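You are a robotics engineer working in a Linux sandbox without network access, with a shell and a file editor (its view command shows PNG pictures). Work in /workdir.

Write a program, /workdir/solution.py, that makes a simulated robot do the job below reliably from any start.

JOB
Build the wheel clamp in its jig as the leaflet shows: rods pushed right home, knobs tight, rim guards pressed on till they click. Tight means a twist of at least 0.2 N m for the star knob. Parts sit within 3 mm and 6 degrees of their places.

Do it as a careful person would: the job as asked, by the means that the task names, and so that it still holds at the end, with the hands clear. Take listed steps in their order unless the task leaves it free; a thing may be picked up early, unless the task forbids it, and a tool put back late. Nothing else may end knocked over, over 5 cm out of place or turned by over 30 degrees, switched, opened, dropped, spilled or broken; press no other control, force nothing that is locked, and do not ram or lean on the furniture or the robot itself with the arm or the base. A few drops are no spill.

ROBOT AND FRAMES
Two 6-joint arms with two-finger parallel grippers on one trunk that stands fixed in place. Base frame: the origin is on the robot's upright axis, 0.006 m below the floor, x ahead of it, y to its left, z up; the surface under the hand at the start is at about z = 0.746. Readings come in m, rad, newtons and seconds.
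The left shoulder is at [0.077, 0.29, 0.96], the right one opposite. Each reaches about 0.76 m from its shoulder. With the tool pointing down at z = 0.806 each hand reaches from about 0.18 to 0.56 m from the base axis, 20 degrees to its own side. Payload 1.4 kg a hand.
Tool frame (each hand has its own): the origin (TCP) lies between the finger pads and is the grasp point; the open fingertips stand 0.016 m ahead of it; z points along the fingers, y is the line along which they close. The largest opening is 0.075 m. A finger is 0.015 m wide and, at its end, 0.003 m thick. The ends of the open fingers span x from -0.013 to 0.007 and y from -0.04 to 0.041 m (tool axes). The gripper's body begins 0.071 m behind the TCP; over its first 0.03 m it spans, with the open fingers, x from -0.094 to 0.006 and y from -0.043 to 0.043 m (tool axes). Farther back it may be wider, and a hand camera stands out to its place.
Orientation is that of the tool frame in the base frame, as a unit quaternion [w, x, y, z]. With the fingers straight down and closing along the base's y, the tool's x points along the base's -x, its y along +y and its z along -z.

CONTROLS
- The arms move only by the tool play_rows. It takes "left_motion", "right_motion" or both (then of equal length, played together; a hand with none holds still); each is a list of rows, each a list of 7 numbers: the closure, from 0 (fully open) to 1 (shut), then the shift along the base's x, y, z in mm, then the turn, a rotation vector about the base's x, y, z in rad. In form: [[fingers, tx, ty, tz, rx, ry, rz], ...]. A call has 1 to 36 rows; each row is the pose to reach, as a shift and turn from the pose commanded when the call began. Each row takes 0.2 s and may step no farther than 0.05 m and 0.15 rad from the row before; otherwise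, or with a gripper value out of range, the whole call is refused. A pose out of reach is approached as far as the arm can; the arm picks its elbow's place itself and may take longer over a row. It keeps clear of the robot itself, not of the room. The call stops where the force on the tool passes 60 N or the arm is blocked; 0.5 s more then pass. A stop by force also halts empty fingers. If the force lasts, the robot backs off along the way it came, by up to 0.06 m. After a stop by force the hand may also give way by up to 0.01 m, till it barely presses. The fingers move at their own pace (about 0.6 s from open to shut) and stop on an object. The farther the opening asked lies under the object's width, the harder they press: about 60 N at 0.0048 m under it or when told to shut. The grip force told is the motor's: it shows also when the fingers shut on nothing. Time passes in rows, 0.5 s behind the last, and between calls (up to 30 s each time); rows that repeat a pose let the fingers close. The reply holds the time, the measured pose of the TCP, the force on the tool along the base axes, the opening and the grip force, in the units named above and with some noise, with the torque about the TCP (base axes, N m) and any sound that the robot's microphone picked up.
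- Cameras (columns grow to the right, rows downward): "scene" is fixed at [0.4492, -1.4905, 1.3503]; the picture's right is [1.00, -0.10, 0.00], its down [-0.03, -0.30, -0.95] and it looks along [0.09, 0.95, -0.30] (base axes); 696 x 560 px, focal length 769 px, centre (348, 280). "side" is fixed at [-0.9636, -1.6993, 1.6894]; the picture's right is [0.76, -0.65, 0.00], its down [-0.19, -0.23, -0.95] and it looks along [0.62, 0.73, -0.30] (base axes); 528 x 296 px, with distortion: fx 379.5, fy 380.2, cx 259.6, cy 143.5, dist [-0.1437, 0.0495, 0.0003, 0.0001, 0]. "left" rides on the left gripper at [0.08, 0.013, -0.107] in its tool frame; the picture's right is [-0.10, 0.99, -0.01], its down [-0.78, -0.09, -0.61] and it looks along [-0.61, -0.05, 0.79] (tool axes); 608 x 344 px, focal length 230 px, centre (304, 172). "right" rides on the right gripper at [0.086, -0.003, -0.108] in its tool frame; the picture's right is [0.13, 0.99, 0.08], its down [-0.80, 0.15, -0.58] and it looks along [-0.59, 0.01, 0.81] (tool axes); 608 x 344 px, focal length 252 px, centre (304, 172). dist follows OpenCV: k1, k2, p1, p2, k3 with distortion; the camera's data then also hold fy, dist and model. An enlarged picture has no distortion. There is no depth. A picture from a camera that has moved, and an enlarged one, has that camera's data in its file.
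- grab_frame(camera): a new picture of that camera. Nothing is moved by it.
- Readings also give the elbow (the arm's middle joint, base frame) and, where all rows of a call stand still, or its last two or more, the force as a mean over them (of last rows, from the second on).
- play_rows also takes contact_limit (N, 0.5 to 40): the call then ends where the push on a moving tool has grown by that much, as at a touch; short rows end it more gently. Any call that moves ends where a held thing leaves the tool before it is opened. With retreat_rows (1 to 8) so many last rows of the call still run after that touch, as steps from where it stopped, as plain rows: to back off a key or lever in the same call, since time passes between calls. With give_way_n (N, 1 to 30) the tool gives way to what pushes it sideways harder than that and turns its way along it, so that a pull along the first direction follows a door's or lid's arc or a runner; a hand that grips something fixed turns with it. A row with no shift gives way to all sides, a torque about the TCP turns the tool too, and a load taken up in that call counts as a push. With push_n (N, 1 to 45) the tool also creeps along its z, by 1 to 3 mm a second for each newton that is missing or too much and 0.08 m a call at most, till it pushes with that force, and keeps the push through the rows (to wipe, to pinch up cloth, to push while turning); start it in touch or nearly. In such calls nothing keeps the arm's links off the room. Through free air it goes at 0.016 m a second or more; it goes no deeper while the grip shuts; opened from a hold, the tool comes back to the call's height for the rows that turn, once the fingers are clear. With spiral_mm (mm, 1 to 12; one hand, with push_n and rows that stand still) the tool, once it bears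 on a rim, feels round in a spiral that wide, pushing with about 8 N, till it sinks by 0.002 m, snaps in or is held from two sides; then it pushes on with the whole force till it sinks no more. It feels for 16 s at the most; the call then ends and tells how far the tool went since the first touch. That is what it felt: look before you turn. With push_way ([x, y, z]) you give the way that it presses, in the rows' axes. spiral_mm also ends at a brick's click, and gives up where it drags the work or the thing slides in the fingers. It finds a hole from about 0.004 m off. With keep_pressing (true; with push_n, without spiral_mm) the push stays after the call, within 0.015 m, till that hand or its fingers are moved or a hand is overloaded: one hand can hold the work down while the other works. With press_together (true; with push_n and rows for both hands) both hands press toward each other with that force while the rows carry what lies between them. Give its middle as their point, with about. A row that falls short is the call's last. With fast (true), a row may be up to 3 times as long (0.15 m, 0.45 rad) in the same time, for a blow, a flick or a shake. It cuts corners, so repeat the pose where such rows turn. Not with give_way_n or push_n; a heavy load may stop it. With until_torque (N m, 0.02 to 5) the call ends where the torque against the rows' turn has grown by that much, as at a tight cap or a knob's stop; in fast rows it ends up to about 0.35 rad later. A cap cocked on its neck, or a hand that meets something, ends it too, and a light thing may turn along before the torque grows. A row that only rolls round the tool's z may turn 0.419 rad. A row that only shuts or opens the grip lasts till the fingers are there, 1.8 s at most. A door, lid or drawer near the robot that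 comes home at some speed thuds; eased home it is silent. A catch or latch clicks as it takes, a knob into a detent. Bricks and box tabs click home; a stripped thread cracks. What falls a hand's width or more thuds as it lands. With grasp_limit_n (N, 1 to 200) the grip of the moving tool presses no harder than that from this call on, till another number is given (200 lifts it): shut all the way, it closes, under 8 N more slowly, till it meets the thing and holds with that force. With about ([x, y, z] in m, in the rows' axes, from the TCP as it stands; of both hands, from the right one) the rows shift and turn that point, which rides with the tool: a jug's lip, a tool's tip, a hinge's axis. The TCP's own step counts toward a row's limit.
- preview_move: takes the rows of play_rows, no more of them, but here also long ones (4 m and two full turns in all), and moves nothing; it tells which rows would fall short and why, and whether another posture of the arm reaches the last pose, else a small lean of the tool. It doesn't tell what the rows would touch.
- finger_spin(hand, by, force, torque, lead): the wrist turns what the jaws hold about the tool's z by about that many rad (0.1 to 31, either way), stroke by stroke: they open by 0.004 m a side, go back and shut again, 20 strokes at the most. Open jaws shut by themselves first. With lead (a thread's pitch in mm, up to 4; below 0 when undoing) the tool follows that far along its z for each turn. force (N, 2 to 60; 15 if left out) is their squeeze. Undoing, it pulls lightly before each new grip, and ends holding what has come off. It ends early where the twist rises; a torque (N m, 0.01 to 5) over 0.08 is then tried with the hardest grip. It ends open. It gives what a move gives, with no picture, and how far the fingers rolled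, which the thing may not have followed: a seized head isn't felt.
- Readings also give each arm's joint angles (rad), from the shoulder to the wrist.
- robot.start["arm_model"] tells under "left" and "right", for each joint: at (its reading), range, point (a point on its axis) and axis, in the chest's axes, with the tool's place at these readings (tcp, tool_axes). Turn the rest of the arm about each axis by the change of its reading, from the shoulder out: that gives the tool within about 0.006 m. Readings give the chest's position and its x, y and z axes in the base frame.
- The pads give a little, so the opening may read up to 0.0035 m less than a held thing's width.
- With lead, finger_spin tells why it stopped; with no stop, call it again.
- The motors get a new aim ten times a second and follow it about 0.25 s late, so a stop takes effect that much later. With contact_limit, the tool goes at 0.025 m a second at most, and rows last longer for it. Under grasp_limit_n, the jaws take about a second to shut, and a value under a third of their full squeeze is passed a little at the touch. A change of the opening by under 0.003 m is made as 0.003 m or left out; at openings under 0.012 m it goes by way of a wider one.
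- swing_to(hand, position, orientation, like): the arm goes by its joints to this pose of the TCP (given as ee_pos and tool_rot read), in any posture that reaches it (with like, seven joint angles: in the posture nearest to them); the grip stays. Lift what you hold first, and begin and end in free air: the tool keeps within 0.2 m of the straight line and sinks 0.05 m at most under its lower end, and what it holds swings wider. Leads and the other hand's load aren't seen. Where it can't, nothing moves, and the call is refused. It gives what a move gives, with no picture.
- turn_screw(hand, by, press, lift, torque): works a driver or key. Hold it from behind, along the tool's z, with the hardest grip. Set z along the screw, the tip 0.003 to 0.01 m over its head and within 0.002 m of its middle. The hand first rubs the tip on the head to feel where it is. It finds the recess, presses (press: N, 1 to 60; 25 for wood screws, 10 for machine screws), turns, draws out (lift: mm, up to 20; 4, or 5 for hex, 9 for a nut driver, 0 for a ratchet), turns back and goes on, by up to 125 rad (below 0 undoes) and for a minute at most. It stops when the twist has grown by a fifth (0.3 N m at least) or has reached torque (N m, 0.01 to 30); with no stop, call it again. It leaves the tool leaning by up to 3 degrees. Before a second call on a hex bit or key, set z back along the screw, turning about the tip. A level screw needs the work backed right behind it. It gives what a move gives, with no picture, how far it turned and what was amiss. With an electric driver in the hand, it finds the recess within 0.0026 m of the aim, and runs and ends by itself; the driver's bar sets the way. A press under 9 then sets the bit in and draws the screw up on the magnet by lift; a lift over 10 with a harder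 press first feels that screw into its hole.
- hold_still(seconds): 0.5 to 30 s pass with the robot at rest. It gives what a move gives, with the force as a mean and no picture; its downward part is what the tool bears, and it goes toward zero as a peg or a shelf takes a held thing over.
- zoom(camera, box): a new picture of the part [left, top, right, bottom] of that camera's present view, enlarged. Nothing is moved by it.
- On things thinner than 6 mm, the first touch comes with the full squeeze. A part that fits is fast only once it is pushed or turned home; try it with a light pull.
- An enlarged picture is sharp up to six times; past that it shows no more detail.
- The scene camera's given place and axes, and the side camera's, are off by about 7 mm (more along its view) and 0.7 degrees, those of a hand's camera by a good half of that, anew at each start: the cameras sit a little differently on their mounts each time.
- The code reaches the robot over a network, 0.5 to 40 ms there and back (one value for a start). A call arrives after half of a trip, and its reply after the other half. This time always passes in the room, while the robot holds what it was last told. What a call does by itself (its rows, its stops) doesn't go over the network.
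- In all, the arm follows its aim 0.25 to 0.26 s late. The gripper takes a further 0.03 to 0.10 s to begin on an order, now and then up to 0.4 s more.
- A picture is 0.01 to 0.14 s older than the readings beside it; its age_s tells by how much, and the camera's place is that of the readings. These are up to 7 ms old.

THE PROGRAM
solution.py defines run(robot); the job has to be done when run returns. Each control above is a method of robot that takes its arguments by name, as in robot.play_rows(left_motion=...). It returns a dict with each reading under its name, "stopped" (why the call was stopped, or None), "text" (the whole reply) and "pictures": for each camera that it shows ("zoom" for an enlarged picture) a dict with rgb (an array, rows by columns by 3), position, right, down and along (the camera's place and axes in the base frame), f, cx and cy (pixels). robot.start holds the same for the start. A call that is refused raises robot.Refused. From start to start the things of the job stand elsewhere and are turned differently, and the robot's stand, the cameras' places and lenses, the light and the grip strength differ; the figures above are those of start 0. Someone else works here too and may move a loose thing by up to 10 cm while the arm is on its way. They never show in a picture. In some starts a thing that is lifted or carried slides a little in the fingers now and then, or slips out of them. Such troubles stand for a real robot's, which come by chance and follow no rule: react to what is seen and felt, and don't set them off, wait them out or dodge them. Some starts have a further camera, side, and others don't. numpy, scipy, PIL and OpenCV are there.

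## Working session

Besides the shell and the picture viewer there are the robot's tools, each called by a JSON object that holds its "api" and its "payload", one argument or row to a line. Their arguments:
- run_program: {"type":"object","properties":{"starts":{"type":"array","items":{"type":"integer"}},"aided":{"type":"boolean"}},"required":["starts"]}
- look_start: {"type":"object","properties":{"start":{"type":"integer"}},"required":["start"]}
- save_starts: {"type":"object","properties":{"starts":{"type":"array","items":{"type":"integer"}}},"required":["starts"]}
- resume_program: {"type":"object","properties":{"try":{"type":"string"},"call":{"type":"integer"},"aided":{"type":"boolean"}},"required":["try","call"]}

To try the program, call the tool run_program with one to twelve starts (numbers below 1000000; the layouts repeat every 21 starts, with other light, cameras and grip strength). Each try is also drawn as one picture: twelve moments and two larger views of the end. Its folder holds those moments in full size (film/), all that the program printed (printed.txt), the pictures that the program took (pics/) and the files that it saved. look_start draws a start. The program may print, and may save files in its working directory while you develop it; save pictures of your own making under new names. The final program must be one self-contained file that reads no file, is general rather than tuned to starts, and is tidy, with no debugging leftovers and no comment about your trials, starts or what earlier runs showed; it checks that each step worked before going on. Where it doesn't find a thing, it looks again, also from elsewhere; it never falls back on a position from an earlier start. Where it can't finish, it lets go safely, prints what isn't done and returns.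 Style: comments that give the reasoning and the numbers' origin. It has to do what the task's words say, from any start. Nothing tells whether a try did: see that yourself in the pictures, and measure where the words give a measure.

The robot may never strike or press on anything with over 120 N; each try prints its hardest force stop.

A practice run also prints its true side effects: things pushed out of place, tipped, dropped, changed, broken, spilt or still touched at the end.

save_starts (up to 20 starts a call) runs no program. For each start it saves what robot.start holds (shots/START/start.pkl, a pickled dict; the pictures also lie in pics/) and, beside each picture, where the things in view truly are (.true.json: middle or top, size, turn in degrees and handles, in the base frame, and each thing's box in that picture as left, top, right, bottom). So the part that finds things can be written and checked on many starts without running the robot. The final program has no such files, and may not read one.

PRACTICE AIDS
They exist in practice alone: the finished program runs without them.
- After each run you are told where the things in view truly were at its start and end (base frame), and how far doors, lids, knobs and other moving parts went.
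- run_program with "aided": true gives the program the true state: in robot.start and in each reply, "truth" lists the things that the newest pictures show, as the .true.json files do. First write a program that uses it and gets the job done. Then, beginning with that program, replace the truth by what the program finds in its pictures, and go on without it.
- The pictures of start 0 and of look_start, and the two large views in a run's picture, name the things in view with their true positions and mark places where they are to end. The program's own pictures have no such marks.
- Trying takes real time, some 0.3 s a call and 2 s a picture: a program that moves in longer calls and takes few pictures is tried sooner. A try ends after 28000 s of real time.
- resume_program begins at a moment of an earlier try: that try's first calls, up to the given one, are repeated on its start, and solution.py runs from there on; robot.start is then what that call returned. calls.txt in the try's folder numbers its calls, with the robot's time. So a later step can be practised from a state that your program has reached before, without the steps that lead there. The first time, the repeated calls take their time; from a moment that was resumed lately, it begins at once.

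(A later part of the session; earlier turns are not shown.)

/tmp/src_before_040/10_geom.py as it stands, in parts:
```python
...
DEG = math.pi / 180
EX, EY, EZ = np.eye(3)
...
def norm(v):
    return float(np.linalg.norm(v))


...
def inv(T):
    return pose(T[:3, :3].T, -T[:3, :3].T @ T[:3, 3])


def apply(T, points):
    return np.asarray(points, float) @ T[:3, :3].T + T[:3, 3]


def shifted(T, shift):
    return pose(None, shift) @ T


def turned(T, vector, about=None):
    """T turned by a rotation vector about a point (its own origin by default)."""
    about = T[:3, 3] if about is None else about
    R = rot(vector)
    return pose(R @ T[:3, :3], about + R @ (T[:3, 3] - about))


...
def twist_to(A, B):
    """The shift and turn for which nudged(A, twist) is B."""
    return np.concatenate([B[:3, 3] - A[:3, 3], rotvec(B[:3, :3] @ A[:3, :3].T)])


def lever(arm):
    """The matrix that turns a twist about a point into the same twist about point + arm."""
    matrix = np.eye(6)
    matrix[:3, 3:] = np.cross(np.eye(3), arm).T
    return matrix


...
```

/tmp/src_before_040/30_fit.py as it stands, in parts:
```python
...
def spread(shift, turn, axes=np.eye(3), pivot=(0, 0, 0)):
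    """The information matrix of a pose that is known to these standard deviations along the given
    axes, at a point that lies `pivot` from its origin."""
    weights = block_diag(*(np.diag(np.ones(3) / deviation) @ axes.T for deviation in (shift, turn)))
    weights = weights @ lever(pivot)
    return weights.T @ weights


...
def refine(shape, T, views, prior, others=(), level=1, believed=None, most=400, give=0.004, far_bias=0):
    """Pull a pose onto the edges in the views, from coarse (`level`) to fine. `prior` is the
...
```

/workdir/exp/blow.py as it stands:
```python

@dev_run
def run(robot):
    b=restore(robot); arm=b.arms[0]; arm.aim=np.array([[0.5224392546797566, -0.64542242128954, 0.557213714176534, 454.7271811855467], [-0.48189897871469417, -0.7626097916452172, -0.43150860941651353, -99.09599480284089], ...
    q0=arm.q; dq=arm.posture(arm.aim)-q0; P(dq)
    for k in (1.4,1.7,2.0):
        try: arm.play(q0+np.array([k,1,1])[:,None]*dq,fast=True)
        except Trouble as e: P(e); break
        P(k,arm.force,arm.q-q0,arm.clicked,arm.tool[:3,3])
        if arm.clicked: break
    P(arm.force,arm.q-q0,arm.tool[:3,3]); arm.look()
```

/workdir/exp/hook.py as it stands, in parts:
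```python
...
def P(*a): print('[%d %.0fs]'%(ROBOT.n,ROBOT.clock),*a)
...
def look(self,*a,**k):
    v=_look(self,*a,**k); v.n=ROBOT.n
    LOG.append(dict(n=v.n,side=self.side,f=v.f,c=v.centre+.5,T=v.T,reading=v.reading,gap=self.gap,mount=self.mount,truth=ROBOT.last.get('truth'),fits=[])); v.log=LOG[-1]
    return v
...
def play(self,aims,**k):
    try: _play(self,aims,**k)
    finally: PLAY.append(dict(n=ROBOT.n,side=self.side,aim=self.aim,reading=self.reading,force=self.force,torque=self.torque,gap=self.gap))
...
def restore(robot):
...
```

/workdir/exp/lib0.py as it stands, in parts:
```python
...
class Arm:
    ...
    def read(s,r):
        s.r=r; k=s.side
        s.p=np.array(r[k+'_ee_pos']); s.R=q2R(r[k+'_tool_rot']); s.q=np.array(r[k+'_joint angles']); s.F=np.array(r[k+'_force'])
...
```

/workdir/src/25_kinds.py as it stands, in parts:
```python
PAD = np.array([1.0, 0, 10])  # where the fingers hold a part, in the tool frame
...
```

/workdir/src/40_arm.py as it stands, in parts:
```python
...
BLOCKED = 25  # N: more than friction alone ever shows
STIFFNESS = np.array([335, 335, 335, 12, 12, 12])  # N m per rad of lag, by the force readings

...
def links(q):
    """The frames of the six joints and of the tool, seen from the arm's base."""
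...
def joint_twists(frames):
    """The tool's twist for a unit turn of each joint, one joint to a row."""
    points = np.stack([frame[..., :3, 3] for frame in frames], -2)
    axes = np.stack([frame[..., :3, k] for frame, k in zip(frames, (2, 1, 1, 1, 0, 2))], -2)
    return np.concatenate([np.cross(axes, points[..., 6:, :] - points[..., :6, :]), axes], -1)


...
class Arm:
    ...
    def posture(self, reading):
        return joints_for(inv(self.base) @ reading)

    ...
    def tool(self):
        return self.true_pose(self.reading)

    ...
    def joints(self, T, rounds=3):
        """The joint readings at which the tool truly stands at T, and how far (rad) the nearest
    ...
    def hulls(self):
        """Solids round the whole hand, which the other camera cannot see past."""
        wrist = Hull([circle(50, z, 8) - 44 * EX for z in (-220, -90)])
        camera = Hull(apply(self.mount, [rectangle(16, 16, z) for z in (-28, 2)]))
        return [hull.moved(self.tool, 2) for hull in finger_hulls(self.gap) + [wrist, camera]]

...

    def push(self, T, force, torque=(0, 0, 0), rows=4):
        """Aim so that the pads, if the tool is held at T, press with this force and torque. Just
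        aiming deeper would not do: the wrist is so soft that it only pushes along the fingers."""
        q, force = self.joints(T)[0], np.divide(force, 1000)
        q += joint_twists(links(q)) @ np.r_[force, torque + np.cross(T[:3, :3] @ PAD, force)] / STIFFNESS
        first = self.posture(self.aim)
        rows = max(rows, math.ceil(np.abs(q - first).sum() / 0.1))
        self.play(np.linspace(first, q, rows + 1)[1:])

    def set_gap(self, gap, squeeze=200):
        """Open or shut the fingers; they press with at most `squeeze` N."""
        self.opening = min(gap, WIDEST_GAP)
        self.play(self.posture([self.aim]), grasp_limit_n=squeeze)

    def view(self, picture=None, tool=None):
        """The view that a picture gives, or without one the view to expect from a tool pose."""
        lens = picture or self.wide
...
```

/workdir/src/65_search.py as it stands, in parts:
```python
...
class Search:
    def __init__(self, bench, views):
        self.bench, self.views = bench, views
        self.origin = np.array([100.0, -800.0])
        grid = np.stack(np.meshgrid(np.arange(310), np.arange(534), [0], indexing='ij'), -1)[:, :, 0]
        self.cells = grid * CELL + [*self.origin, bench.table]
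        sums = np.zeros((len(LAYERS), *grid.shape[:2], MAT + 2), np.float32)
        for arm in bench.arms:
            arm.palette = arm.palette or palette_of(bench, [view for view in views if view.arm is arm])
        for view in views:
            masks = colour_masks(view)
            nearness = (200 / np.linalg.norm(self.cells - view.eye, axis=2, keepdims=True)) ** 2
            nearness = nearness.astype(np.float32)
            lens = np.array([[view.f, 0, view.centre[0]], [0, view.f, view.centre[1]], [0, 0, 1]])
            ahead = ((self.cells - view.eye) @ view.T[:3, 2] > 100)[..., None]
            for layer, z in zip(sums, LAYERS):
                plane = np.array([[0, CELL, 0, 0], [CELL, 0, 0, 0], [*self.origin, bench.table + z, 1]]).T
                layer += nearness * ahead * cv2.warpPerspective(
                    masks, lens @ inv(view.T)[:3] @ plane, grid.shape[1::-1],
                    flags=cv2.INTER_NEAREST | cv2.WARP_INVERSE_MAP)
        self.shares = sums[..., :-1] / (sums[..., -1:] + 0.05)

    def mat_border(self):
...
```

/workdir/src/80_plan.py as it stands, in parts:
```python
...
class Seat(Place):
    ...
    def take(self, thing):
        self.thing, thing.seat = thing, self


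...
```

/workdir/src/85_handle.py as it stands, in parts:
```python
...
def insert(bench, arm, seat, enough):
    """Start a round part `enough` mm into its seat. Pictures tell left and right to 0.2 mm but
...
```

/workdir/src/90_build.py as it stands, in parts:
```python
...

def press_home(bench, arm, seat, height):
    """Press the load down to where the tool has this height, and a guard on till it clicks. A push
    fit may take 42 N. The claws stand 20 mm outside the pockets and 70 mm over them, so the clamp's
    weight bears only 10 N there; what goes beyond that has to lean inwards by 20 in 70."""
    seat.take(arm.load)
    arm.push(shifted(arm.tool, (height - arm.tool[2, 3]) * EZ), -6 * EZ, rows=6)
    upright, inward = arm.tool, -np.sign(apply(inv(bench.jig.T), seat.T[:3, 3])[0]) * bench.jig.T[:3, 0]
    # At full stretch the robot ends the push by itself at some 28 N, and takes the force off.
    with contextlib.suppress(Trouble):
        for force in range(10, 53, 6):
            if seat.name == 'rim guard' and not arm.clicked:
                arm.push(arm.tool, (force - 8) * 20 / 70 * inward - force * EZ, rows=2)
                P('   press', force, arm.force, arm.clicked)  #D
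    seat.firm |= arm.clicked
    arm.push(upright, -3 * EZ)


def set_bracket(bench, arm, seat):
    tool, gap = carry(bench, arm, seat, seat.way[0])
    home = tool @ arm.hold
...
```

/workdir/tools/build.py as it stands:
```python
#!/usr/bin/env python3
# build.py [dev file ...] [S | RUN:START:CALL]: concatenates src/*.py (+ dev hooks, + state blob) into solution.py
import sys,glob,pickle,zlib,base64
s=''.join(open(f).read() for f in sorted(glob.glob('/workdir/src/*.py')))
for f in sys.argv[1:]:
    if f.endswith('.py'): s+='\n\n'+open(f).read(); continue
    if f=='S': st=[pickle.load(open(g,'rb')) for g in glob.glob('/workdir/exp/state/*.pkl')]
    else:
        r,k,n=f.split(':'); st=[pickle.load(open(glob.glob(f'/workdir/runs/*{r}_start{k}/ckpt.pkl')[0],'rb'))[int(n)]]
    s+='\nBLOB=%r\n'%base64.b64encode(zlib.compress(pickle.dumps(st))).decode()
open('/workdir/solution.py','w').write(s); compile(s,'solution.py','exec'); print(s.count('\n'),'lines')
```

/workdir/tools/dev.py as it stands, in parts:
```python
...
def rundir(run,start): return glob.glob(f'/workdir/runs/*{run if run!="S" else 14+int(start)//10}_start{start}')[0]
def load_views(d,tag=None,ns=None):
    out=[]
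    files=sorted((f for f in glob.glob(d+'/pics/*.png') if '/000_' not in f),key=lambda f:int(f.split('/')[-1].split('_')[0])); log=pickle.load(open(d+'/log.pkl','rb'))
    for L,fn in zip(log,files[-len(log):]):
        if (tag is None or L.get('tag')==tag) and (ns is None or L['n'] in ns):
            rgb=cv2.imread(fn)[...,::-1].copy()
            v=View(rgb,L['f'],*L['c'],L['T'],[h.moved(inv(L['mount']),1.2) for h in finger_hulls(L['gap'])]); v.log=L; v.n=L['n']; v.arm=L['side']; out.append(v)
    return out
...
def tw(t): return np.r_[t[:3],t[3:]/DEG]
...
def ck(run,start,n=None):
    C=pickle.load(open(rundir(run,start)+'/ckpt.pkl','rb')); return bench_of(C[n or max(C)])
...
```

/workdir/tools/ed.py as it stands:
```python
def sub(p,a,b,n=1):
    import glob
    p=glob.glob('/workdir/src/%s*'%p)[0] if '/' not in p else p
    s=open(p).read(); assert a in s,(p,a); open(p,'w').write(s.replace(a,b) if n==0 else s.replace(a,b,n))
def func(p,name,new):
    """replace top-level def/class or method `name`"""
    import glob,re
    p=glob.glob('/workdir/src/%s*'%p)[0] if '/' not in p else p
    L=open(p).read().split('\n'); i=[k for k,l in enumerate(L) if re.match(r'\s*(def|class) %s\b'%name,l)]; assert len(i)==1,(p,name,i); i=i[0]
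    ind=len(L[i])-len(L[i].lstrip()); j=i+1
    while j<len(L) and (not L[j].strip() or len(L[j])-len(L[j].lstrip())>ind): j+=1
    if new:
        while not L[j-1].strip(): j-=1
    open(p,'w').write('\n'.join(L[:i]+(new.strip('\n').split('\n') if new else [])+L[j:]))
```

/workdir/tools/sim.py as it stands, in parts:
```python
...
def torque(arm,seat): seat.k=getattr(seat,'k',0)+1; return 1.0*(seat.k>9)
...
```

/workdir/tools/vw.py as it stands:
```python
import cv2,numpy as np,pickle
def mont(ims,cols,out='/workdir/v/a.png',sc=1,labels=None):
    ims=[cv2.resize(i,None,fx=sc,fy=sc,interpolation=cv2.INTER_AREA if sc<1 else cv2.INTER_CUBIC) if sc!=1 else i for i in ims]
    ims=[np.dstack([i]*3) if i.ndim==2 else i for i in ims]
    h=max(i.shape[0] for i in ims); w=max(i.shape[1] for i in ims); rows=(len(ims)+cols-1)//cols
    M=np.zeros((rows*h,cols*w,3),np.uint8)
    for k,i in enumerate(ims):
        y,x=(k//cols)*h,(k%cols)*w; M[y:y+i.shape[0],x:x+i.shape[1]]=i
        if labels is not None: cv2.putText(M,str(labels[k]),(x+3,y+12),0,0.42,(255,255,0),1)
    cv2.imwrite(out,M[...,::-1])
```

```bash
cd /workdir && python3 - <<'E'
import pickle,numpy as np
p={p['n']:p for p in pickle.load(open('/workdir/runs/040_start6/play.pkl','rb'))}[1288]
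open('/workdir/exp/blow.py','w').write('''
@dev_run
def run(robot):
    b=restore(robot); arm=b.arms[0]; arm.aim=np.array(%r); arm.opening=0
    T=arm.tool; inward=-b.jig.T[:3,0]; q0=arm.q
    for F in (28,34,40,46,52,58):
        T=arm.tool; q, force = arm.joints(T)[0], ((F-8)*20/70*inward-F*EZ)/1000
        lag=joint_twists(links(q)) @ np.r_[force, np.cross(T[:3, :3] @ PAD, force)] / STIFFNESS
        first=arm.posture(arm.aim); out=np.linspace(first,q+lag,math.ceil(np.abs(q+lag-first).sum()/.35)+1)
        try: arm.play(np.array([*out[1:],*out[::-1],first]),fast=True)
        except Exception as e: P(e); break
        P(F,len(out)-1,lag,arm.force,arm.q-q0,arm.tool[:3,3])
    P(arm.force,arm.q-q0,arm.tool[:3,3]); arm.look()
'''%p['aim'].tolist())
E
python3 tools/build.py exp/hook.py exp/blow.py 040:6:1239
```

```text
3019 lines
```

{"api": "resume_program", "payload": {
  "try": "040_start6",
  "call": 1288
}}

```text
start 6: the program ran to its end; ended at 2048 s after 3 calls; force stops 0; side effects: wc guard0 is still touched; picture: runs/042_start6/film.png
truly, at the start (base frame, m): end bracket middle [0.54, 0.393, 0.756], turned -16.0 degrees; head carriage middle [0.416, 0.374, 0.762], turned -170.0 degrees; sliding bracket middle [0.73, 0.433, 0.762], turned -16.0 degrees; guide rod middle [0.387, 0.071, 0.747], turned -179.0 degrees; guide rod middle [0.514, 0.073, 0.747], turned 180.0 degrees; clamp claw middle [0.713, -0.314, 0.772], turned -150.0 degrees; clamp claw middle [0.441, -0.183, 0.779], turned 71.0 degrees; clamp claw middle [0.772, -0.239, 0.772], turned 0.0 degrees; clamp claw middle [0.55, -0.311, 0.772], turned -13.0 degrees; star knob middle [0.755, -0.068, 0.755], turned 93.0 degrees; star knob middle [0.637, -0.154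, 0.755], turned -152.0 degrees; rim guard middle [0.382, -0.226, 0.749], turned -109.0 degrees; rim guard middle [0.428, -0.308, 0.757], turned -65.0 degrees; rim guard middle [0.394, -0.28, 0.749], turned -104.0 degrees; rim guard middle [0.43, -0.474, 0.749], turned 134.0 degrees
truly, at the end (base frame, m): end bracket middle [0.611, 0.234, 0.788], turned -89.0 degrees; head carriage middle [0.613, 0.108, 0.794], turned 91.0 degrees; sliding bracket middle [0.615, -0.015, 0.795], turned -89.0 degrees; guide rod middle [0.651, 0.088, 0.787], turned 1.0 degrees; guide rod middle [0.575, 0.086, 0.788], turned -178.0 degrees; clamp claw middle [0.69, -0.013, 0.815], turned -86.0 degrees; clamp claw middle [0.685, 0.234, 0.815], turned 132.0 degrees; clamp claw middle [0.541, -0.016, 0.817], turned 0.0 degrees; clamp claw middle [0.536, 0.231, 0.815], turned -20.0 degrees; star knob middle [0.615, -0.015, 0.818], turned -124.0 degrees; star knob middle [0.613, 0.108, 0.818], turned -24.0 degrees; rim guard middle [0.692, -0.013, 0.846], turned -158.0 degrees; rim guard middle [0.428, -0.308, 0.757], turned -65.0 degrees; rim guard middle [0.562, -0.266, 0.749], turned 46.0 degrees; rim guard middle [0.685, 0.234, 0.846], turned 120.0 degrees; leaflet middle [0.927, 0.021, 0.873], turned -93.0 degrees
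```

```bash
cd /workdir && head -14 runs/042_start6/printed.txt | cut -c1-220
```

```text
[1 2047s] 28 1 [ 0.    0.06  0.04  0.49 -0.05  0.01] [ 3.8  1.4 18.8] [-0.    0.01 -0.03  0.03 -0.   -0.  ] [673.62 -17.76 838.42]
   #2 play_rows ['stopped in row 4 (right hand): the arm was blocked; the commanded pose is now the measured one']
[2 2048s] the right arm did not get there (stopped in row 4 (right hand): the arm was blocked; the commanded pose is now the measured one)
[2 2048s] [-6.  -3.7  9. ] [-0.    0.01 -0.02 -0.04 -0.01 -0.01] [683.27 -14.81 845.77]
[3 2048s] end; cpu 0
```

```bash
cd /workdir && cat > /tmp/e.py <<'E'
import sys; sys.path.insert(0,'tools')
from ed import *
func('40_','push','''
    def push(self, T, force, torque=(0, 0, 0), rows=4):
        """Aim so that the pads, if the tool is held at T, press with this force and torque. Just
        aiming deeper would not do: the wrist is so soft that it only pushes along the fingers.
        What the arm cannot keep up is given as a jab of 0.4 s, as far as one fast row goes."""
        q, force = self.joints(T)[0], np.divide(force, 1000)
        twists = joint_twists(links(q))
        lag = twists @ np.r_[force, torque + np.cross(T[:3, :3] @ PAD, force)] / STIFFNESS
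        first, kept = self.posture(self.aim), lag / max(np.abs(lag).max() / MOST_LAG, 1)
        rows = max(rows, math.ceil(np.abs(q + kept - first).sum() / 0.1))
        self.play(np.linspace(first, q + kept, rows + 1)[1:])
        jab = (lag - kept) @ twists
        if jab.any():
            share = min(1, 140 / norm(jab[:3]), 0.42 / norm(jab[3:]))
            self.play(q + kept + np.outer([share, share, 0, 0], lag - kept), fast=True)
''')
sub('40_',"STIFFNESS = np","MOST_LAG = 0.31  # rad: a joint that stays 0.37 behind its aim counts as blocked, and the robot lets go\nSTIFFNESS = np")
sub('40_',"counts as blocked, and the robot lets go","counts as blocked")
func('90_','press_home','''
def press_home(bench, arm, seat, height):
    """Press the load down to where the tool has this height, and a guard on till it clicks. A push
    fit may take 42 N. The claws stand 20 mm outside the pockets and 70 mm over them, so the clamp's
    weight bears only 10 N there; what goes beyond that has to lean inwards by 20 in 70."""
    arm.push(shifted(arm.tool, (height - arm.tool[2, 3]) * EZ), -6 * EZ, rows=6)
    upright, inward = arm.tool, -np.sign(apply(inv(bench.jig.T), seat.T[:3, 3])[0]) * bench.jig.T[:3, 0]
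    try:
        for force in range(10, 53, 6):
            if seat.name == 'rim guard' and not arm.clicked:
                arm.push(arm.tool, (force - 8) * 20 / 70 * inward - force * EZ, rows=2)
                P('   press', force, arm.force, arm.clicked)  #D
    finally:
        # From its click on, a guard must not be lifted: the claw would come with it.
        if arm.clicked:
            seat.take(arm.load)
            seat.firm = True
    arm.push(upright, -3 * EZ)
''')
sub('65_',"        self.shares = sums[..., :-1] / (sums[..., -1:] + 0.05)\n","        self.shares = np.divide(sums, sums[..., -1:] + 0.05, out=sums)\n")
E
python3 /tmp/e.py; cat > /tmp/t.py <<'E'
exec(open('/workdir/tools/dev.py').read())
terr=lambda t:0
b=ck('040',19,901); V={v.n:v for v in load_views(rundir('040',19),ns=[908,911])}
T=V[908].log['fits'][0][1]; th=min((t for t in b.things if t.name=='rim guard'),key=lambda t:norm(t.middle-T[:3,3])); th.T=T
prior=spread((2.4,2.4,2.5),np.array([1.5,1.5,15])*DEG)
for lv in (0,1,2):
    f=refine(th.shape,T,[V[911]],prior,b.hulls(th,th.middle),lv); print(lv,'%.2f'%f.score,f.count,tw(twist_to(T,f.T)))
b=ck('040',16,219); V={v.n:v for v in load_views(rundir('040',16),ns=[210,215,217])}
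sh=b.kinds['end bracket'].shape
for n in (215,217):
    v=V[n]; T=v.log['fits'][0][1]; tool=v.T@inv(v.log['mount']); pad=apply(tool,PAD); R=[]
    for a in range(-12,13,4):
        for dx,dz in itertools.product((-8,0,8),repeat=2):
            T0=shifted(turned(T,a*DEG*tool[:3,1],pad),tool[:3,:3]@[dx,0,dz]); pr=spread((5,.3,5),np.array([.7,8,.7])*DEG,tool[:3,:3],pad-T[:3,3])
            f=refine(sh,T0,[v],pr,(),2,far_bias=2.5); R.append((f.score,f))
    for s,f in sorted(R,key=rating)[-2:]: print(n,'%.2f'%s,tw(lever(PAD-(inv(tool)@T)[:3,3])@twist_to(inv(tool)@T,inv(tool)@f.T)),apply(f.T,b.kinds['end bracket'].middle),[np.array(t['centre'])*1000 for t in v.log['truth'] if t['name']=='end bracket'])
E
python3 /tmp/t.py; tools/lg 040 16 200 245 | cut -c1-130
```

```text
0 0.24 265 [ 0.83  3.22 -0.22  2.57  0.2   1.33]
1 0.48 264 [ 0.43  0.62 -0.45 -0.38 -0.34  0.01]
2 0.35 317 [ 0.29  2.87 -2.98 10.93 -1.28 -1.83]
215 0.64 [ 5.3   0.05  7.36  0.51  6.96 -0.38] [680.44 276.56 760.96] [array([681., 275., 759.])]
215 0.64 [ 5.25  0.05  7.48  0.52  6.95 -0.39] [680.54 276.6  760.89] [array([681., 275., 759.])]
217 0.57 [ 4.79  0.07  4.85 -0.8   5.02  0.61] [498.27 343.88 746.56] [array([499., 341., 746.])]
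217 0.57 [ 4.72  0.06  5.01 -0.81  5.01  0.61] [498.29 344.04 746.47] [array([499., 341., 746.])]
[201] locate star knob 0.51 297 [-0.48 -0.54 0.82 -0. -0. 60.73] dz 0.8 [-6.6 -2. -1.2]
[201] CKPT early
[201] move end bracket [690. 273. 743.] left 9.1 40 40 to [499. 350. 729.]
[204] locate end bracket 0.53 270 [-2.52 0.92 1.5 0. 0. 0.4 ] dz 1.5 [-2.1 -0.8 -0. ]
[208] locate end bracket 0.57 281 [0.27 2.01 0.41 0. 0. 0.18] dz 1.9 [-1.8 1.2 0.4]
[210] locate end bracket 0.48 298 [0.01 1.09 -0.68 -0. -0. 0.09] dz 1.2 [-1.8 2.3 -0.3]
[215] hold 0.20 227 [7.11 0.07 3.6 -0.92 -7.5 0.81] gap 32.5
[217] hold 0.32 230 [7.58 -0.23 6.05 0.62 -5.79 -0.33] gap 32.5
[219] TROUBLE the left hand has met something
[223] hold 0.32 218 [5.72 -0.15 -1.29 0.71 8.21 -0.56] gap 32.5
[226] hold 0.25 220 [6.44 0.13 3.53 -0.12 -6.54 -0.04] gap 32.5
[228] lower above 40.7 behind 13.8 [-11.7 8.4 28.5] [1.55 -0.42]
[238] locate end bracket 0.60 367 [0.92 -0.09 -1.16 -0.53 0.41 -0.33] dz 0.5 [0. 1.2 -1. ]
[238] move end bracket [502. 332. 743.] left 6.8 0 0 to [501. 350. 729.]
[240] locate end bracket 0.63 301 [-1.86 2.37 3.33 0. -0. 0.59] dz 3.3 [-1.8 3.6 1.8]
[243] locate end bracket 0.63 298 [0.63 0.05 -0.91 0. -0. 0.06] dz 2.4 [-1.2 3.7 0.9]
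[245] locate end bracket 0.61 300 [0.02 -0.22 -0.09 -0. -0. 0.01] dz 2.3 [-1.2 3.4 0.8]
```

```bash
cd /workdir && tools/lg 040 1 990 1160 'move|MISS|@|TROU|host' | awk '/host/{h=$0;next} /@/&&h{print h;h=""} {print}' | cut -c1-100 | head -70; tools/ins 040 | tail -12 | cut -c1-200
```

```text
[1007] host 0.00 0 [0. 0. 0. 0. 0. 0.]
[1008] @ -0.18 -0.74 -1.82 behind -1.4 [2. 0.7 0.4]
[1009] @ 0.21 1.00 -3.72 behind -1.3 [-7.7 -0.1 -2.3]
[1010] @ 0.30 1.38 -5.13 behind -0.7 [0.1 0.1 0.2]
[1011] @ -0.69 -3.13 -11.31 pushed [-5.3 0.6 1.3]
[1017] move rim guard [342. -7. 742.] left 13.9 31 60 to rim guard on the far claw of the sliding br
[1042] host 0.00 0 [0. 0. 0. 0. 0. 0.]
[1043] @ -0.34 -1.24 -0.48 behind -0.8 [-0.8 -0.5 1.4]
[1044] @ -0.59 1.40 -0.86 behind 0.8 [-4.3 1.5 1.1]
[1045] @ -0.80 2.91 -1.02 behind 2.6 [-5. 1. 2.1]
[1046] @ -1.62 4.54 -1.08 behind 4.5 [-3.8 1.6 1.1]
[1046] MISSED
[1060] host 0.00 0 [0. 0. 0. 0. 0. 0.]
[1061] @ -0.14 -0.07 -0.62 behind 0.4 [-2.9 1.7 1.1]
[1062] @ -1.26 3.28 -1.00 behind 2.0 [-4. 2. 3.1]
[1063] @ -1.26 4.55 -0.86 behind 4.1 [-3. 1. 2.7]
[1063] MISSED
[1071] host 0.00 0 [0. 0. 0. 0. 0. 0.]
[1072] @ -0.72 -1.87 -0.92 behind 0.3 [-2.6 0.5 1.7]
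[1073] @ -0.94 1.20 -0.91 behind 2.3 [-3.9 1. 2.7]
[1074] @ -1.48 3.49 -0.89 behind 4.3 [-2. 2.2 2. ]
[1075] @ -1.94 4.50 -1.15 behind 6.0 [-0.6 0.3 2.8]
[1075] MISSED
[1083] host 0.00 0 [0. 0. 0. 0. 0. 0.]
[1084] @ -0.18 -0.08 -0.65 behind 0.3 [0.6 -0.4 0.4]
[1085] @ -0.46 3.95 -0.92 behind 2.0 [-2.4 2.1 2. ]
[1086] @ -0.75 4.95 -1.08 behind 3.8 [-0.3 -0.1 3. ]
[1086] MISSED
[1096] host 0.00 0 [0. 0. 0. 0. 0. 0.]
[1097] @ -0.23 0.67 0.11 behind 0.5 [0.2 -0.5 1.5]
[1098] @ -0.88 3.98 -1.06 behind 1.3 [-4.1 1.1 1.2]
[1098] MISSED
[1108] host 0.00 0 [0. 0. 0. 0. 0. 0.]
[1109] @ -0.77 -2.07 -0.94 behind 1.1 [-3.1 0.8 1.6]
[1110] @ -1.29 1.76 -0.99 behind 3.0 [-2.5 1.4 1.2]
[1111] @ -1.07 3.50 -0.98 behind 5.0 [-0.3 -0.9 2.7]
[1112] @ -1.24 4.05 -1.14 behind 6.8 [-0.3 0.2 3.3]
[1112] MISSED
[1118] host 0.00 0 [0. 0. 0. 0. 0. 0.]
[1119] @ 0.01 0.63 -0.83 behind 1.2 [0.9 0.5 2.5]
[1120] @ 0.04 3.84 -0.80 behind 3.2 [-3.5 0.8 1.6]
[1121] @ -0.12 5.08 -1.10 behind 4.9 [-0.8 0.2 2.5]
[1121] MISSED
[1122] TROUBLE the rim guard on the far claw of the sliding bracket does not go on
[1136] move rim guard [360. 12. 742.] left 11.8 35 55 to rim guard on the far claw of the sliding br
[1155] host 0.00 0 [0. 0. 0. 0. 0. 0.]
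[1156] @ 0.14 -1.59 -2.43 behind -0.3 [-1.1 0.7 3.1]
[1157] @ 0.95 -0.28 -5.65 behind -1.5 [-3.5 1.3 1.4]
[1158] @ 0.83 -4.32 -12.14 pushed [1.1 0.4 4.4]
1 1017 l t60 rgfcsb -0.3,-1.2,-0 -0.8,2.9,-1 -1.6,4.5,-1 | -0.1,-0.1,-1 -1.3,3.3,-1 -1.3,4.5,-1 | -0.7,-1.9,-1 -1.5,3.5,-1 -1.9,4.5,-1 | -0.2,-0.1,-1 -0.5,4.0,-1 -0.8,5.0,-1 | -0.2,0.7,0 -0.9,4.0,-1 |
1 1188 l t0 rgnceb -0.6,-0.7,-2 -0.9,0.3,-3 -1.2,0.7,-2 | 1.0,0.1,1 0.5,2.2,-4 -1.9,5.2,-12
2 1194 l t40 rgnceb 0.2,1.5,3 0.5,3.9,2 0.4,4.7,2 | 1.0,3.6,4 0.9,5.5,4 | 1.8,0.1,3 1.6,-0.4,-6 0.6,-1.7,-7
4 883 l t0 nceb -1.4,-2.4,0 -1.0,-3.0,-2 -1.6,-11.8,-0 | -0.5,-0.1,-2 -0.8,1.0,-6 -0.0,0.1,-11
5 926 r t45 fcsb 0.4,0.2,0 -0.2,2.4,-0 0.3,4.8,-1 | 0.6,0.2,-0 0.6,3.2,-0 1.2,4.2,-1 | 0.7,-0.1,-1 0.4,1.6,-3 1.6,-1.5,-12
5 1233 l t0 rgncsb 0.1,-1.9,-1 0.0,-1.9,-3 -1.8,8.8,-10 | -0.9,-0.0,-2 0.1,2.1,-4 -1.1,3.8,-8
16 1158 l t0 rgnceb 1.1,-1.5,-1 1.4,-1.3,-1 0.3,-0.2,-2 | -0.3,0.8,-0 -0.3,2.8,-4 0.6,2.6,-9
16 1210 r t70 rgncsb 0.8,0.1,0 -0.2,3.8,-1 -0.3,4.8,-1 | 0.1,-0.1,-0 0.1,2.5,-6 0.5,0.8,-11
```

```bash
cd /workdir && wc -l src/* && cat src/68_locate.py
```

```text
   224 src/10_geom.py
   168 src/20_shapes.py
   195 src/25_kinds.py
   307 src/30_fit.py
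   300 src/40_arm.py
   150 src/50_bench.py
   182 src/60_calibrate.py
   207 src/65_search.py
    95 src/68_locate.py
   144 src/70_survey.py
   315 src/80_plan.py
   259 src/85_handle.py
   308 src/90_build.py
    95 src/95_run.py
  2949 total


def levelled(kind, T):
    """A fitted pose, set flat on a face if it is within 5 degrees of that."""
    up = kind.rests[np.argmin(np.abs(kind.rests[:, 2, 2] - T[2, 2])), 2, :3]
    if abs(up[2]) < 0.9:
        twins = spin(2, [heading(T[2]) - heading(up)]) if kind.round else kind.twins
        T = max(T @ twins, key=lambda twin: twin[2, :3] @ up)
    return turned(T, arc(T[:3, :3] @ up, EZ), apply(T, kind.middle)) if angle(T[2, :3], up) < 5 * DEG else T


def shelves_under(bench, points, within):
    """For each point, the height of the table or of a shelf that is `within` mm of being under it."""
    heights = np.full(len(points), bench.table)
    for other in bench.things:
        if other.name in SHELVES:
            top = bench.table + SHELVES[other.name] * bench.scale
            heights[other.distance(points * [1, 1, 0] + (top - 2) * EZ, 10) < within] = top
    return heights


def grounded(bench, kind, T, eye):
    """A fitted pose, moved along the line of sight onto what the thing lies on. Far from the jig,
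    where the arms were measured, a camera's height is off by up to 4 mm."""
    middle = apply(T, kind.middle)
    if kind.name == 'guide rod':
        # Pictures give its height only to some 8 mm, but it lies as low as its supports allow.
        level, along = unit(T[:3, 2] * [1, 1, 0]), np.linspace(*kind.shape.bounds[:, 2], 61)
        slopes = np.linspace(-0.1, 0.1, 101)
        lows = (shelves_under(bench, middle + along[:, None] * level, -1) - slopes[:, None] * along).max(1)
        rises, most = lows.min(keepdims=True) + kind.shape.bounds[1, 0] - middle[2], 11
        resting = turned(T, arc(T[:3, 2], unit(level + slopes[lows.argmin()] * EZ)), middle)
    else:
        levels = np.r_[bench.table, shelves_under(bench, kind.balls(T)[:, :3], 1)]
        rises, most, resting = levels - apply(T, kind.shape.corners)[:, 2].min(), 6, T
    rise, sight = rises[np.abs(rises).argmin()], unit(eye - middle)
    if abs(rise) > most and rises[0] < 0:
        return T
    return shifted(resting, rise * (sight / sight[2] if sight[2] > 0.6 else EZ))


def right_way_round(bench, T, view):
    """The end bracket's outline is the same both ways round. On one long side it has steel caps,
    which are far brighter than the black face, and on the other bores, which are darker."""
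    def brightness(points):
        points = [(side * x, face * HALF_WIDTH['end bracket'], BORE_Z + z) for x, z, _ in points for side in (-1, 1)]
        pixels = view.project(apply(T, np.array(points) * bench.scale))
        x, y = np.clip(np.round(pixels), 0, view.size - 1).astype(int).T
        return view.rgb[y, x].mean() + 8

    face = np.sign((view.eye - T[:3, 3]) @ T[:3, 1])
    return (brightness(circle(3) + BORE_X * EX) > 1.25 * brightness(circle(3) + 12 * EX)) == (face > 0)


def best_fit(bench, thing, views, reach, fresh=False):
    """The best fit of a thing within `reach` mm of where it is believed to be. With `fresh`, its
    height is not known well, and a small one may also lie on another face."""
    kind, middle, view = thing.kind, thing.middle, views[0]
    others = bench.hulls(thing, middle)
    prior = spread((0.6 * reach, 0.6 * reach, 6 if fresh else 2.5), np.array([1.5, 1.5, 15]) * DEG)
    if kind.name == 'guide rod':
        fits = [fit_rod(kind.shape, thing.T, views, prior, reach, others)]
    else:
        sight = unit(middle - view.eye)
        poses = [shifted(turned(thing.T, turn * reach * DEG * EZ, middle), depth * reach * sight)
                 for depth in (-0.8, -0.4, 0, 0.4, 0.8) for turn in (-0.4, 0, 0.4)]
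        for rest in kind.rests if fresh and kind.name not in POCKET_Y else ():
            rest = at(*-apply(rest, kind.middle)[:2]) @ rest
            headings = spin(2, np.arange(0, kind.period(rest), 12 * DEG))
            poses += list(at(*middle[:2], thing.corners[:, 2].min()) @ headings @ rest)
        starts = sorted((found for T in poses for found in slide(kind.shape, T, view, reach, 2, others, 2)), key=rating)
        fits = [refine(kind.shape, refine(kind.shape, T, views, prior, others, 2).T, views, prior, others, 2, T)
                for T in [thing.T] + [T for _, T in starts[-9:]]]
    if kind.name == 'star knob':
        # The edges of the black rack and holder can pass for a good part of a knob's outline.
        for fit in fits:
            fit.score -= 2 * max(shows_mat(view, kind.shape, fit.T, others) - 0.03, 0)
    fit = max(fits, key=lambda fit: fit.score)
    fit.T = levelled(kind, fit.T)
    if kind.round:
        fit.T[:3, :3] = rot(arc(thing.T[:3, 2], fit.T[:3, 2])) @ thing.T[:3, :3]
    for view in views: view.log['fits'].append((thing.name, fit.T))  #D
    P('  locate', thing.name, '%.2f' % fit.score, fit.count, tw(twist_to(thing.T, fit.T)), 'dz %.1f' % (fit.T - grounded(bench, kind, fit.T, view.eye))[2, 3], terr(Thing(kind, fit.T)))  #D
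    return fit


def locate(bench, thing, views, reach, fresh=False):
    """Measure the pose of a thing; False if it is not there. Steel that mirrors the mat has faint
    edges, so less proof is asked of a claw that is right where it was."""
    fit = best_fit(bench, thing, views, reach, fresh)
    unmoved = thing.name == 'clamp claw' and norm((apply(fit.T, thing.kind.middle) - thing.middle)[:2]) < 5
    if fit.score < FOUND * (0.65 if unmoved else 1):
        return False
    thing.T = grounded(bench, thing.kind, fit.T, views[0].eye) if fresh else fit.T
    return True
```

```bash
cd /workdir && cat src/85_handle.py
```

```text
# ---------------------------------------------------------------------------------------------
# Handling. Every grip and every approach is measured again by the hand's camera from close by,
# because only things seen in one picture are known against each other to tenths of a mm.
# ---------------------------------------------------------------------------------------------

def check_grip(arm):
    """The thinnest thing that is ever held is a stud of 6 mm."""
    if arm.gap < 2.5:
        thing, arm.load = arm.load, None
        raise Lost(thing, 'is not between the fingers')


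def fit_hold(bench, arm, view, askew=False):
    """Measure how the load sits in the fingers. It can only slide and turn between the pads,
    unless it was taken askew."""
    check_grip(arm)
    if arm.load.name == 'guide rod':
        return
    shape, tool = arm.load.shape, arm.tool
    believed, pad = tool @ arm.hold, apply(tool, PAD)
    others = bench.hulls(arm.load, pad)
    shift, turn = ((4, 4, 4), (20, 10, 20)) if askew else ((3, 0.3, 3), (0.7, 6, 0.7))
    prior = spread(shift, np.array(turn) * DEG, tool[:3, :3], pad - believed[:3, 3])
    trials = [a * tool[:3, 1] for a in range(-24, 25, 4)] + [a * EZ for a in range(-32, 33, 4) if askew]
    starts = [found for trial in trials for found in slide(shape, turned(believed, trial * DEG, pad), view, 10, 2, others)]
    starts = [(believed, 0), (believed, 2)] + [(T, 2) for _, T in sorted(starts, key=rating)[-3:]]
    # It seldom slides, so a fit that has it do so must be clearly the better one.
    fit = max((refine(shape, T, [view], prior, others, level, believed, far_bias=2.5) for T, level in starts),
              key=lambda fit: fit.score - 0.02 * min(np.abs(apply(fit.T - believed, shape.corners)).max(), 4))
    view.log['fits'].append((arm.load.name, fit.T))  #D
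    P('  hold %.2f' % fit.score, fit.count, tw(lever(PAD - arm.hold[:3, 3]) @ twist_to(arm.hold, inv(tool) @ fit.T)), 'gap %.1f' % arm.gap)  #D
    if fit.score > FOUND:
        arm.hold = inv(tool) @ fit.T
    arm.load.T = tool @ arm.hold


def grasp(bench, move):
    """Close the fingers on a thing as planned. False if it lies otherwise than the plan assumed."""
    arm, thing = move.arm, move.thing
    grip, thing.origin = inv(thing.T) @ move.pick, Place(thing.T)
    bench.park(bench.other(arm))
    arm.opening = move.gap
    hover = shifted(move.pick, HOVER * way_out(move.pick))
    bench.travel(arm, hover)
    view = arm.look(thing.corners, 17)
    found = locate(bench, thing, [view], 14)
    if found and thing.name == 'guide rod':
        # From above neither its ends nor its height show, and taken off centre it would droop.
        found = inspect_rod(bench, thing, [arm], [view])
    if not found:
        raise Lost(thing, 'is gone from its place')
    change = twist_to(move.pick, thing.T @ grip)
    if norm(change[:2]) > 7 or abs(change[2]) > 6 or norm(change[3:]) > 6 * DEG:
        return False
    if thing.name == 'guide rod':
        bench.travel(arm, hover)
    for height in (14, 0):
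        arm.settle(shifted(thing.T @ grip, height * way_out(move.pick)))
        locate(bench, thing, [arm.look(thing.corners, 8)], 4)
    arm.settle(thing.T @ grip)
    if move.drags:
        return True
    arm.set_gap(0)
    arm.load, arm.hold, arm.clicked = thing, inv(grip), False
    check_grip(arm)
    return True


def lower(arm, height, lag=7.0):
    """Go down till the tool is at this height or trails its aim by `lag` mm, which takes about as
    many newtons, but five times that close to the shoulder; friction alone accounts for up to 4 mm
    or 8 N. Returns how far it is left above."""
    while True:
        above, behind = arm.tool[2, 3] - height, arm.reading[2, 3] - arm.aim[2, 3]
        P('    lower above %.1f behind %.1f' % (above, behind), arm.force, (arm.reading - arm.aim)[:2, 3])  #D
        if above < 0.3 or max(behind, arm.force[2] - 8) > lag:
            return above
        arm.shift(-min(max(above, 1.5), lag + 1.5 - behind) * EZ, 4)


def let_go(arm, gap):
    arm.load = None
    arm.set_gap(gap)
    arm.shift(HOVER * way_out(arm.tool), 8)


def present_grip(arm):
    """The pads give, so a part is about 2 mm wider than the opening reads."""
    return Grips([(0, arm.gap + 2, [inv(arm.hold)])])


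def way_to_hold(bench, arm, place):
    """The best tool pose that has the load at a place, as it is now held, and the opening there."""
    tools, costs, gaps = best_tools(bench, arm, arm.load, place, present_grip(arm))
    if costs[0] == np.inf:
        raise Trouble(f'the {arm.load.name} cannot be put down as it is held')
    return tools[0], gaps[0]


def carry(bench, arm, place, shift):
    """Take the load to a place but for `shift`, and see there whether it has slid. Returns the
    tool's pose for the load being at the place, and how wide the fingers may open there."""
    bench.travel(arm, shifted(way_to_hold(bench, arm, place)[0], shift))
    fit_hold(bench, arm, arm.look(arm.load.corners, 12))
    tool, gap = way_to_hold(bench, arm, place)
    if norm(twist_to(arm.tool, tool)[3:]) > 6 * DEG:
        bench.travel(arm, shifted(tool, shift))
    return tool, gap


def easiest_place(bench, arm, waiting=None):
    """Where the load is best laid as it is now held, so that it is easy to take again."""
    thing = arm.load
    costs = [(best_tools(bench, arm, thing, place, present_grip(arm))[1][0] + norm((place.T - thing.T)[:3, 3]) / 200, place)
             for place in free_places(bench, thing, thing.kind.rests, waiting)]
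    costs = [(cost + cost_when_due(bench, thing, place.T), place)
             for cost, place in sorted(costs, key=rating)[:12]]
    return min([(TOO_TIGHT, thing.origin)] + costs, key=rating)[1]


def put_down(bench, arm, place):
    thing = arm.load
    tool, gap = carry(bench, arm, place, 20 * EZ)
    arm.settle(shifted(tool, 7 * EZ), 1.5, 2, 3)
    lower(arm, tool[2, 3] - 3, 4.5)
    thing.T = shifted(place.T, (thing.middle - apply(place.T, thing.kind.middle)) * [1, 1, 0])
    let_go(arm, gap)
    # Whether a rod has stayed shows only from the side, and is seen to when it is taken again.
    if thing.name != 'guide rod' and not locate(bench, thing, [arm.look(thing.corners, 20)], 18, fresh=True):
        raise Lost(thing, 'did not stay where it was put')


def drag(bench, move):
    """Slide a thing that lies between the open fingers."""
    arm, thing, way = move.arm, move.thing, -move.place.way[0]
    P('DRAG', way)  #D
    if thing.name == 'guide rod':
        # The fingers go as low as they can and only cage it: shut, they would ride up on it.
        lower(arm, bench.table + 19, 4)
        arm.push(shifted(arm.tool, 1.5 * EZ), 0 * EZ)
        arm.set_gap(2 * ROD_RADIUS * bench.scale + 1)
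    else:
        arm.set_gap(0, 8)
    end = shifted(arm.tool, way)
    arm.shift(way, 6)
    arm.settle(end, 3, 3, square=5 * DEG)
    P('  dragged', arm.gap, arm.force); arm.look(thing.corners, 20)  #D
    # A knob leans with the fingers that hold it; the upper one, sinking, sets it on its hub again.
    arm.set_gap(move.gap)
    lower(arm, arm.tool[2, 3] - 3, 3)
    thing.T = shifted(thing.T, way)
    let_go(arm, move.gap)
    if not locate(bench, thing, [arm.look(thing.corners, 20)], 18, fresh=True):
        raise Lost(thing, 'did not follow the fingers')


def perform(bench, move, waiting=None):
    """Carry out a move. True if it leaves the part in the hand, ready for its seat."""
    arm = move.arm
    P('move', move.thing.name, move.thing.middle.round(), arm.side, '%.1f' % move.cost, '%.0f' % (angle(move.pick[:3, 2], -EZ) / DEG), *(('%.0f' % (angle(move.put[:3, 2], -EZ) / DEG), 'to', getattr(move.place, 'label', move.place.T[:3, 3].round())) if move.place else ['ROUGH']))  #D
    if not grasp(bench, move):
        return False
    if move.drags:
        return drag(bench, move)
    way = way_from_under(bench, move.thing) if pinned(bench, move.thing) else None
    if way is not None:
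        arm.shift(way, 6)
    arm.shift(HOVER * upwards(arm.tool), 8)
    fit_hold(bench, arm, arm.look(move.thing.corners, 12), askew=move.place is None)
    if not isinstance(move.place, Seat):
        put_down(bench, arm, move.place or easiest_place(bench, arm, waiting))
    return arm.load is not None


def make_room(bench, move):
    """Lay aside a part that stands in the way of a move, or one that is in its way in turn.
    False if there is none."""
    blocker = move.blocker(bench)
    if blocker:
        move.thing.waiting = True
        try:
            aside = plan(bench, [blocker], waiting=move)
            if not make_room(bench, aside):
                perform(bench, aside, move)
        finally:
            move.thing.waiting = False
    return blocker is not None


def bring(bench, seat):
    """Get a part for this seat into a hand, held so that it can be built in."""
    for _ in range(12):
        move = plan(bench, [thing for thing in bench.things if thing.loose and thing.name == seat.name], seat)
        if not make_room(bench, move) and perform(bench, move):
            return move.arm
    raise Trouble(f'no {seat.name} could be brought')


def see_host(bench, seat, view):
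    """How the thing that takes this seat's part appears shifted in a view, as a transform."""
    host, spot = seat.host.thing if seat.host else bench.jig, seat.T[:3, 3]
    others = bench.hulls(host, host.middle)
    prior = spread(1.5, 0.3 * DEG, pivot=spot - host.T[:3, 3])
    starts = [host.T] + [T for _, T in slide(host.shape, host.T, view, 6, 1, others, 2)]
    fit = max((refine(host.shape, T, [view], prior, others, believed=host.T) for T in starts), key=lambda fit: fit.score)
    view.log['fits'].append((host.name, fit.T))  #D
    P('  host %.2f' % fit.score, fit.count, tw(lever(spot - host.T[:3, 3]) @ twist_to(host.T, fit.T)))  #D
    return fit.T @ inv(host.T) if fit.score > FOUND else np.eye(4)


def offer(bench, arm, seat, home, short=0.0):
    """Steer the load by sight to 2.5 mm over the mouth of its seat, and `short` mm from there
    towards the camera. Returns the tool's pose for the load being home."""
    thing = arm.load
    for height in (6, 3, 2.5, 2.5, 2.5, 2.5, 2.5):
        view = arm.look(np.vstack([thing.corners, circle(24) + seat.T[:3, 3]]), 4)
        fit_hold(bench, arm, view)
        goal = see_host(bench, seat, view) @ home
        back = unit((view.eye - goal[:3, 3]) * [1, 1, 0])
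        miss = twist_to(thing.T, shifted(goal, (seat.depth + height) * EZ + short * back))
        P('  miss across %.2f along %.2f' % (np.cross(miss[:3], back)[2], -miss[:3] @ back), tw(miss)[2:])  #D
        sideways = abs(np.cross(miss[:3], back)[2])
        if height < 3 and sideways < 0.45 and norm(miss[:2]) < 1 and abs(miss[2]) < 3 and norm(miss[3:]) < 2 * DEG:
            break
        arm.shift(0.75 * miss, about=thing.T[:3, 3])
    return goal @ inv(arm.hold)


def insert(bench, arm, seat, enough):
    """Start a round part `enough` mm into its seat. Pictures tell left and right to 0.2 mm but
    distance only to 1 mm, so it lands short and slides on, lightly, till it drops in. Returns the
    tool's height for the part being home, and how wide the fingers may open there."""
    tool, gap = carry(bench, arm, seat, seat.way[0])
    home = tool @ arm.hold
    for short in (1, 0, 2, -1, 0.5, 3, -2):
        tool = offer(bench, arm, seat, home, short)
        ready, mouth = arm.aim, shifted(tool @ arm.hold, seat.depth * EZ)[:3, 3]
        onward = unit((mouth - (tool @ arm.mount)[:3, 3]) * [1, 1, 0])
        for slide_on, sink in ((0, arm.load.T[2, 3] - mouth[2] + 2), (2, 2), (0.5, 2), (0, 2), (0, 2), (0, 2)):
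            arm.shift(slide_on * onward - sink * EZ, 1.5)
            off = arm.load.T[:3, 3] - mouth
            P('  @ %.2f %.2f %.2f' % (np.cross(off, onward)[2], off @ onward, off[2]), 'behind %.1f' % (arm.reading - arm.aim)[2, 3], arm.force)  #D
            if norm(off[:2]) > 4 or off[2] < 1.5 - enough:
                break
        # Once it has caught, leaning fingers jam it sideways; a push straight down frees it, or
        # else one that circles a little.
        for aside in [0, 0, *circle(2, 0, 4)] if off[2] < -1.5 else ():
            arm.push(arm.tool, aside - 5.5 * EZ)
            off = arm.load.T[:3, 3] - mouth
            P('  @ %.2f %.2f %.2f' % (np.cross(off, onward)[2], off @ onward, off[2]), 'pushed', arm.force)  #D
            if arm.clicked or off[2] < -enough and norm(off[:2]) < 7:
                return tool[2, 3], gap
            if norm(off[:2]) > 7:
                break
        P('MISSED')  #D
        arm.shift(twist_to(arm.aim, shifted(ready, 8 * EZ)))
    raise Trouble(f'the {seat.label} does not go on')
```

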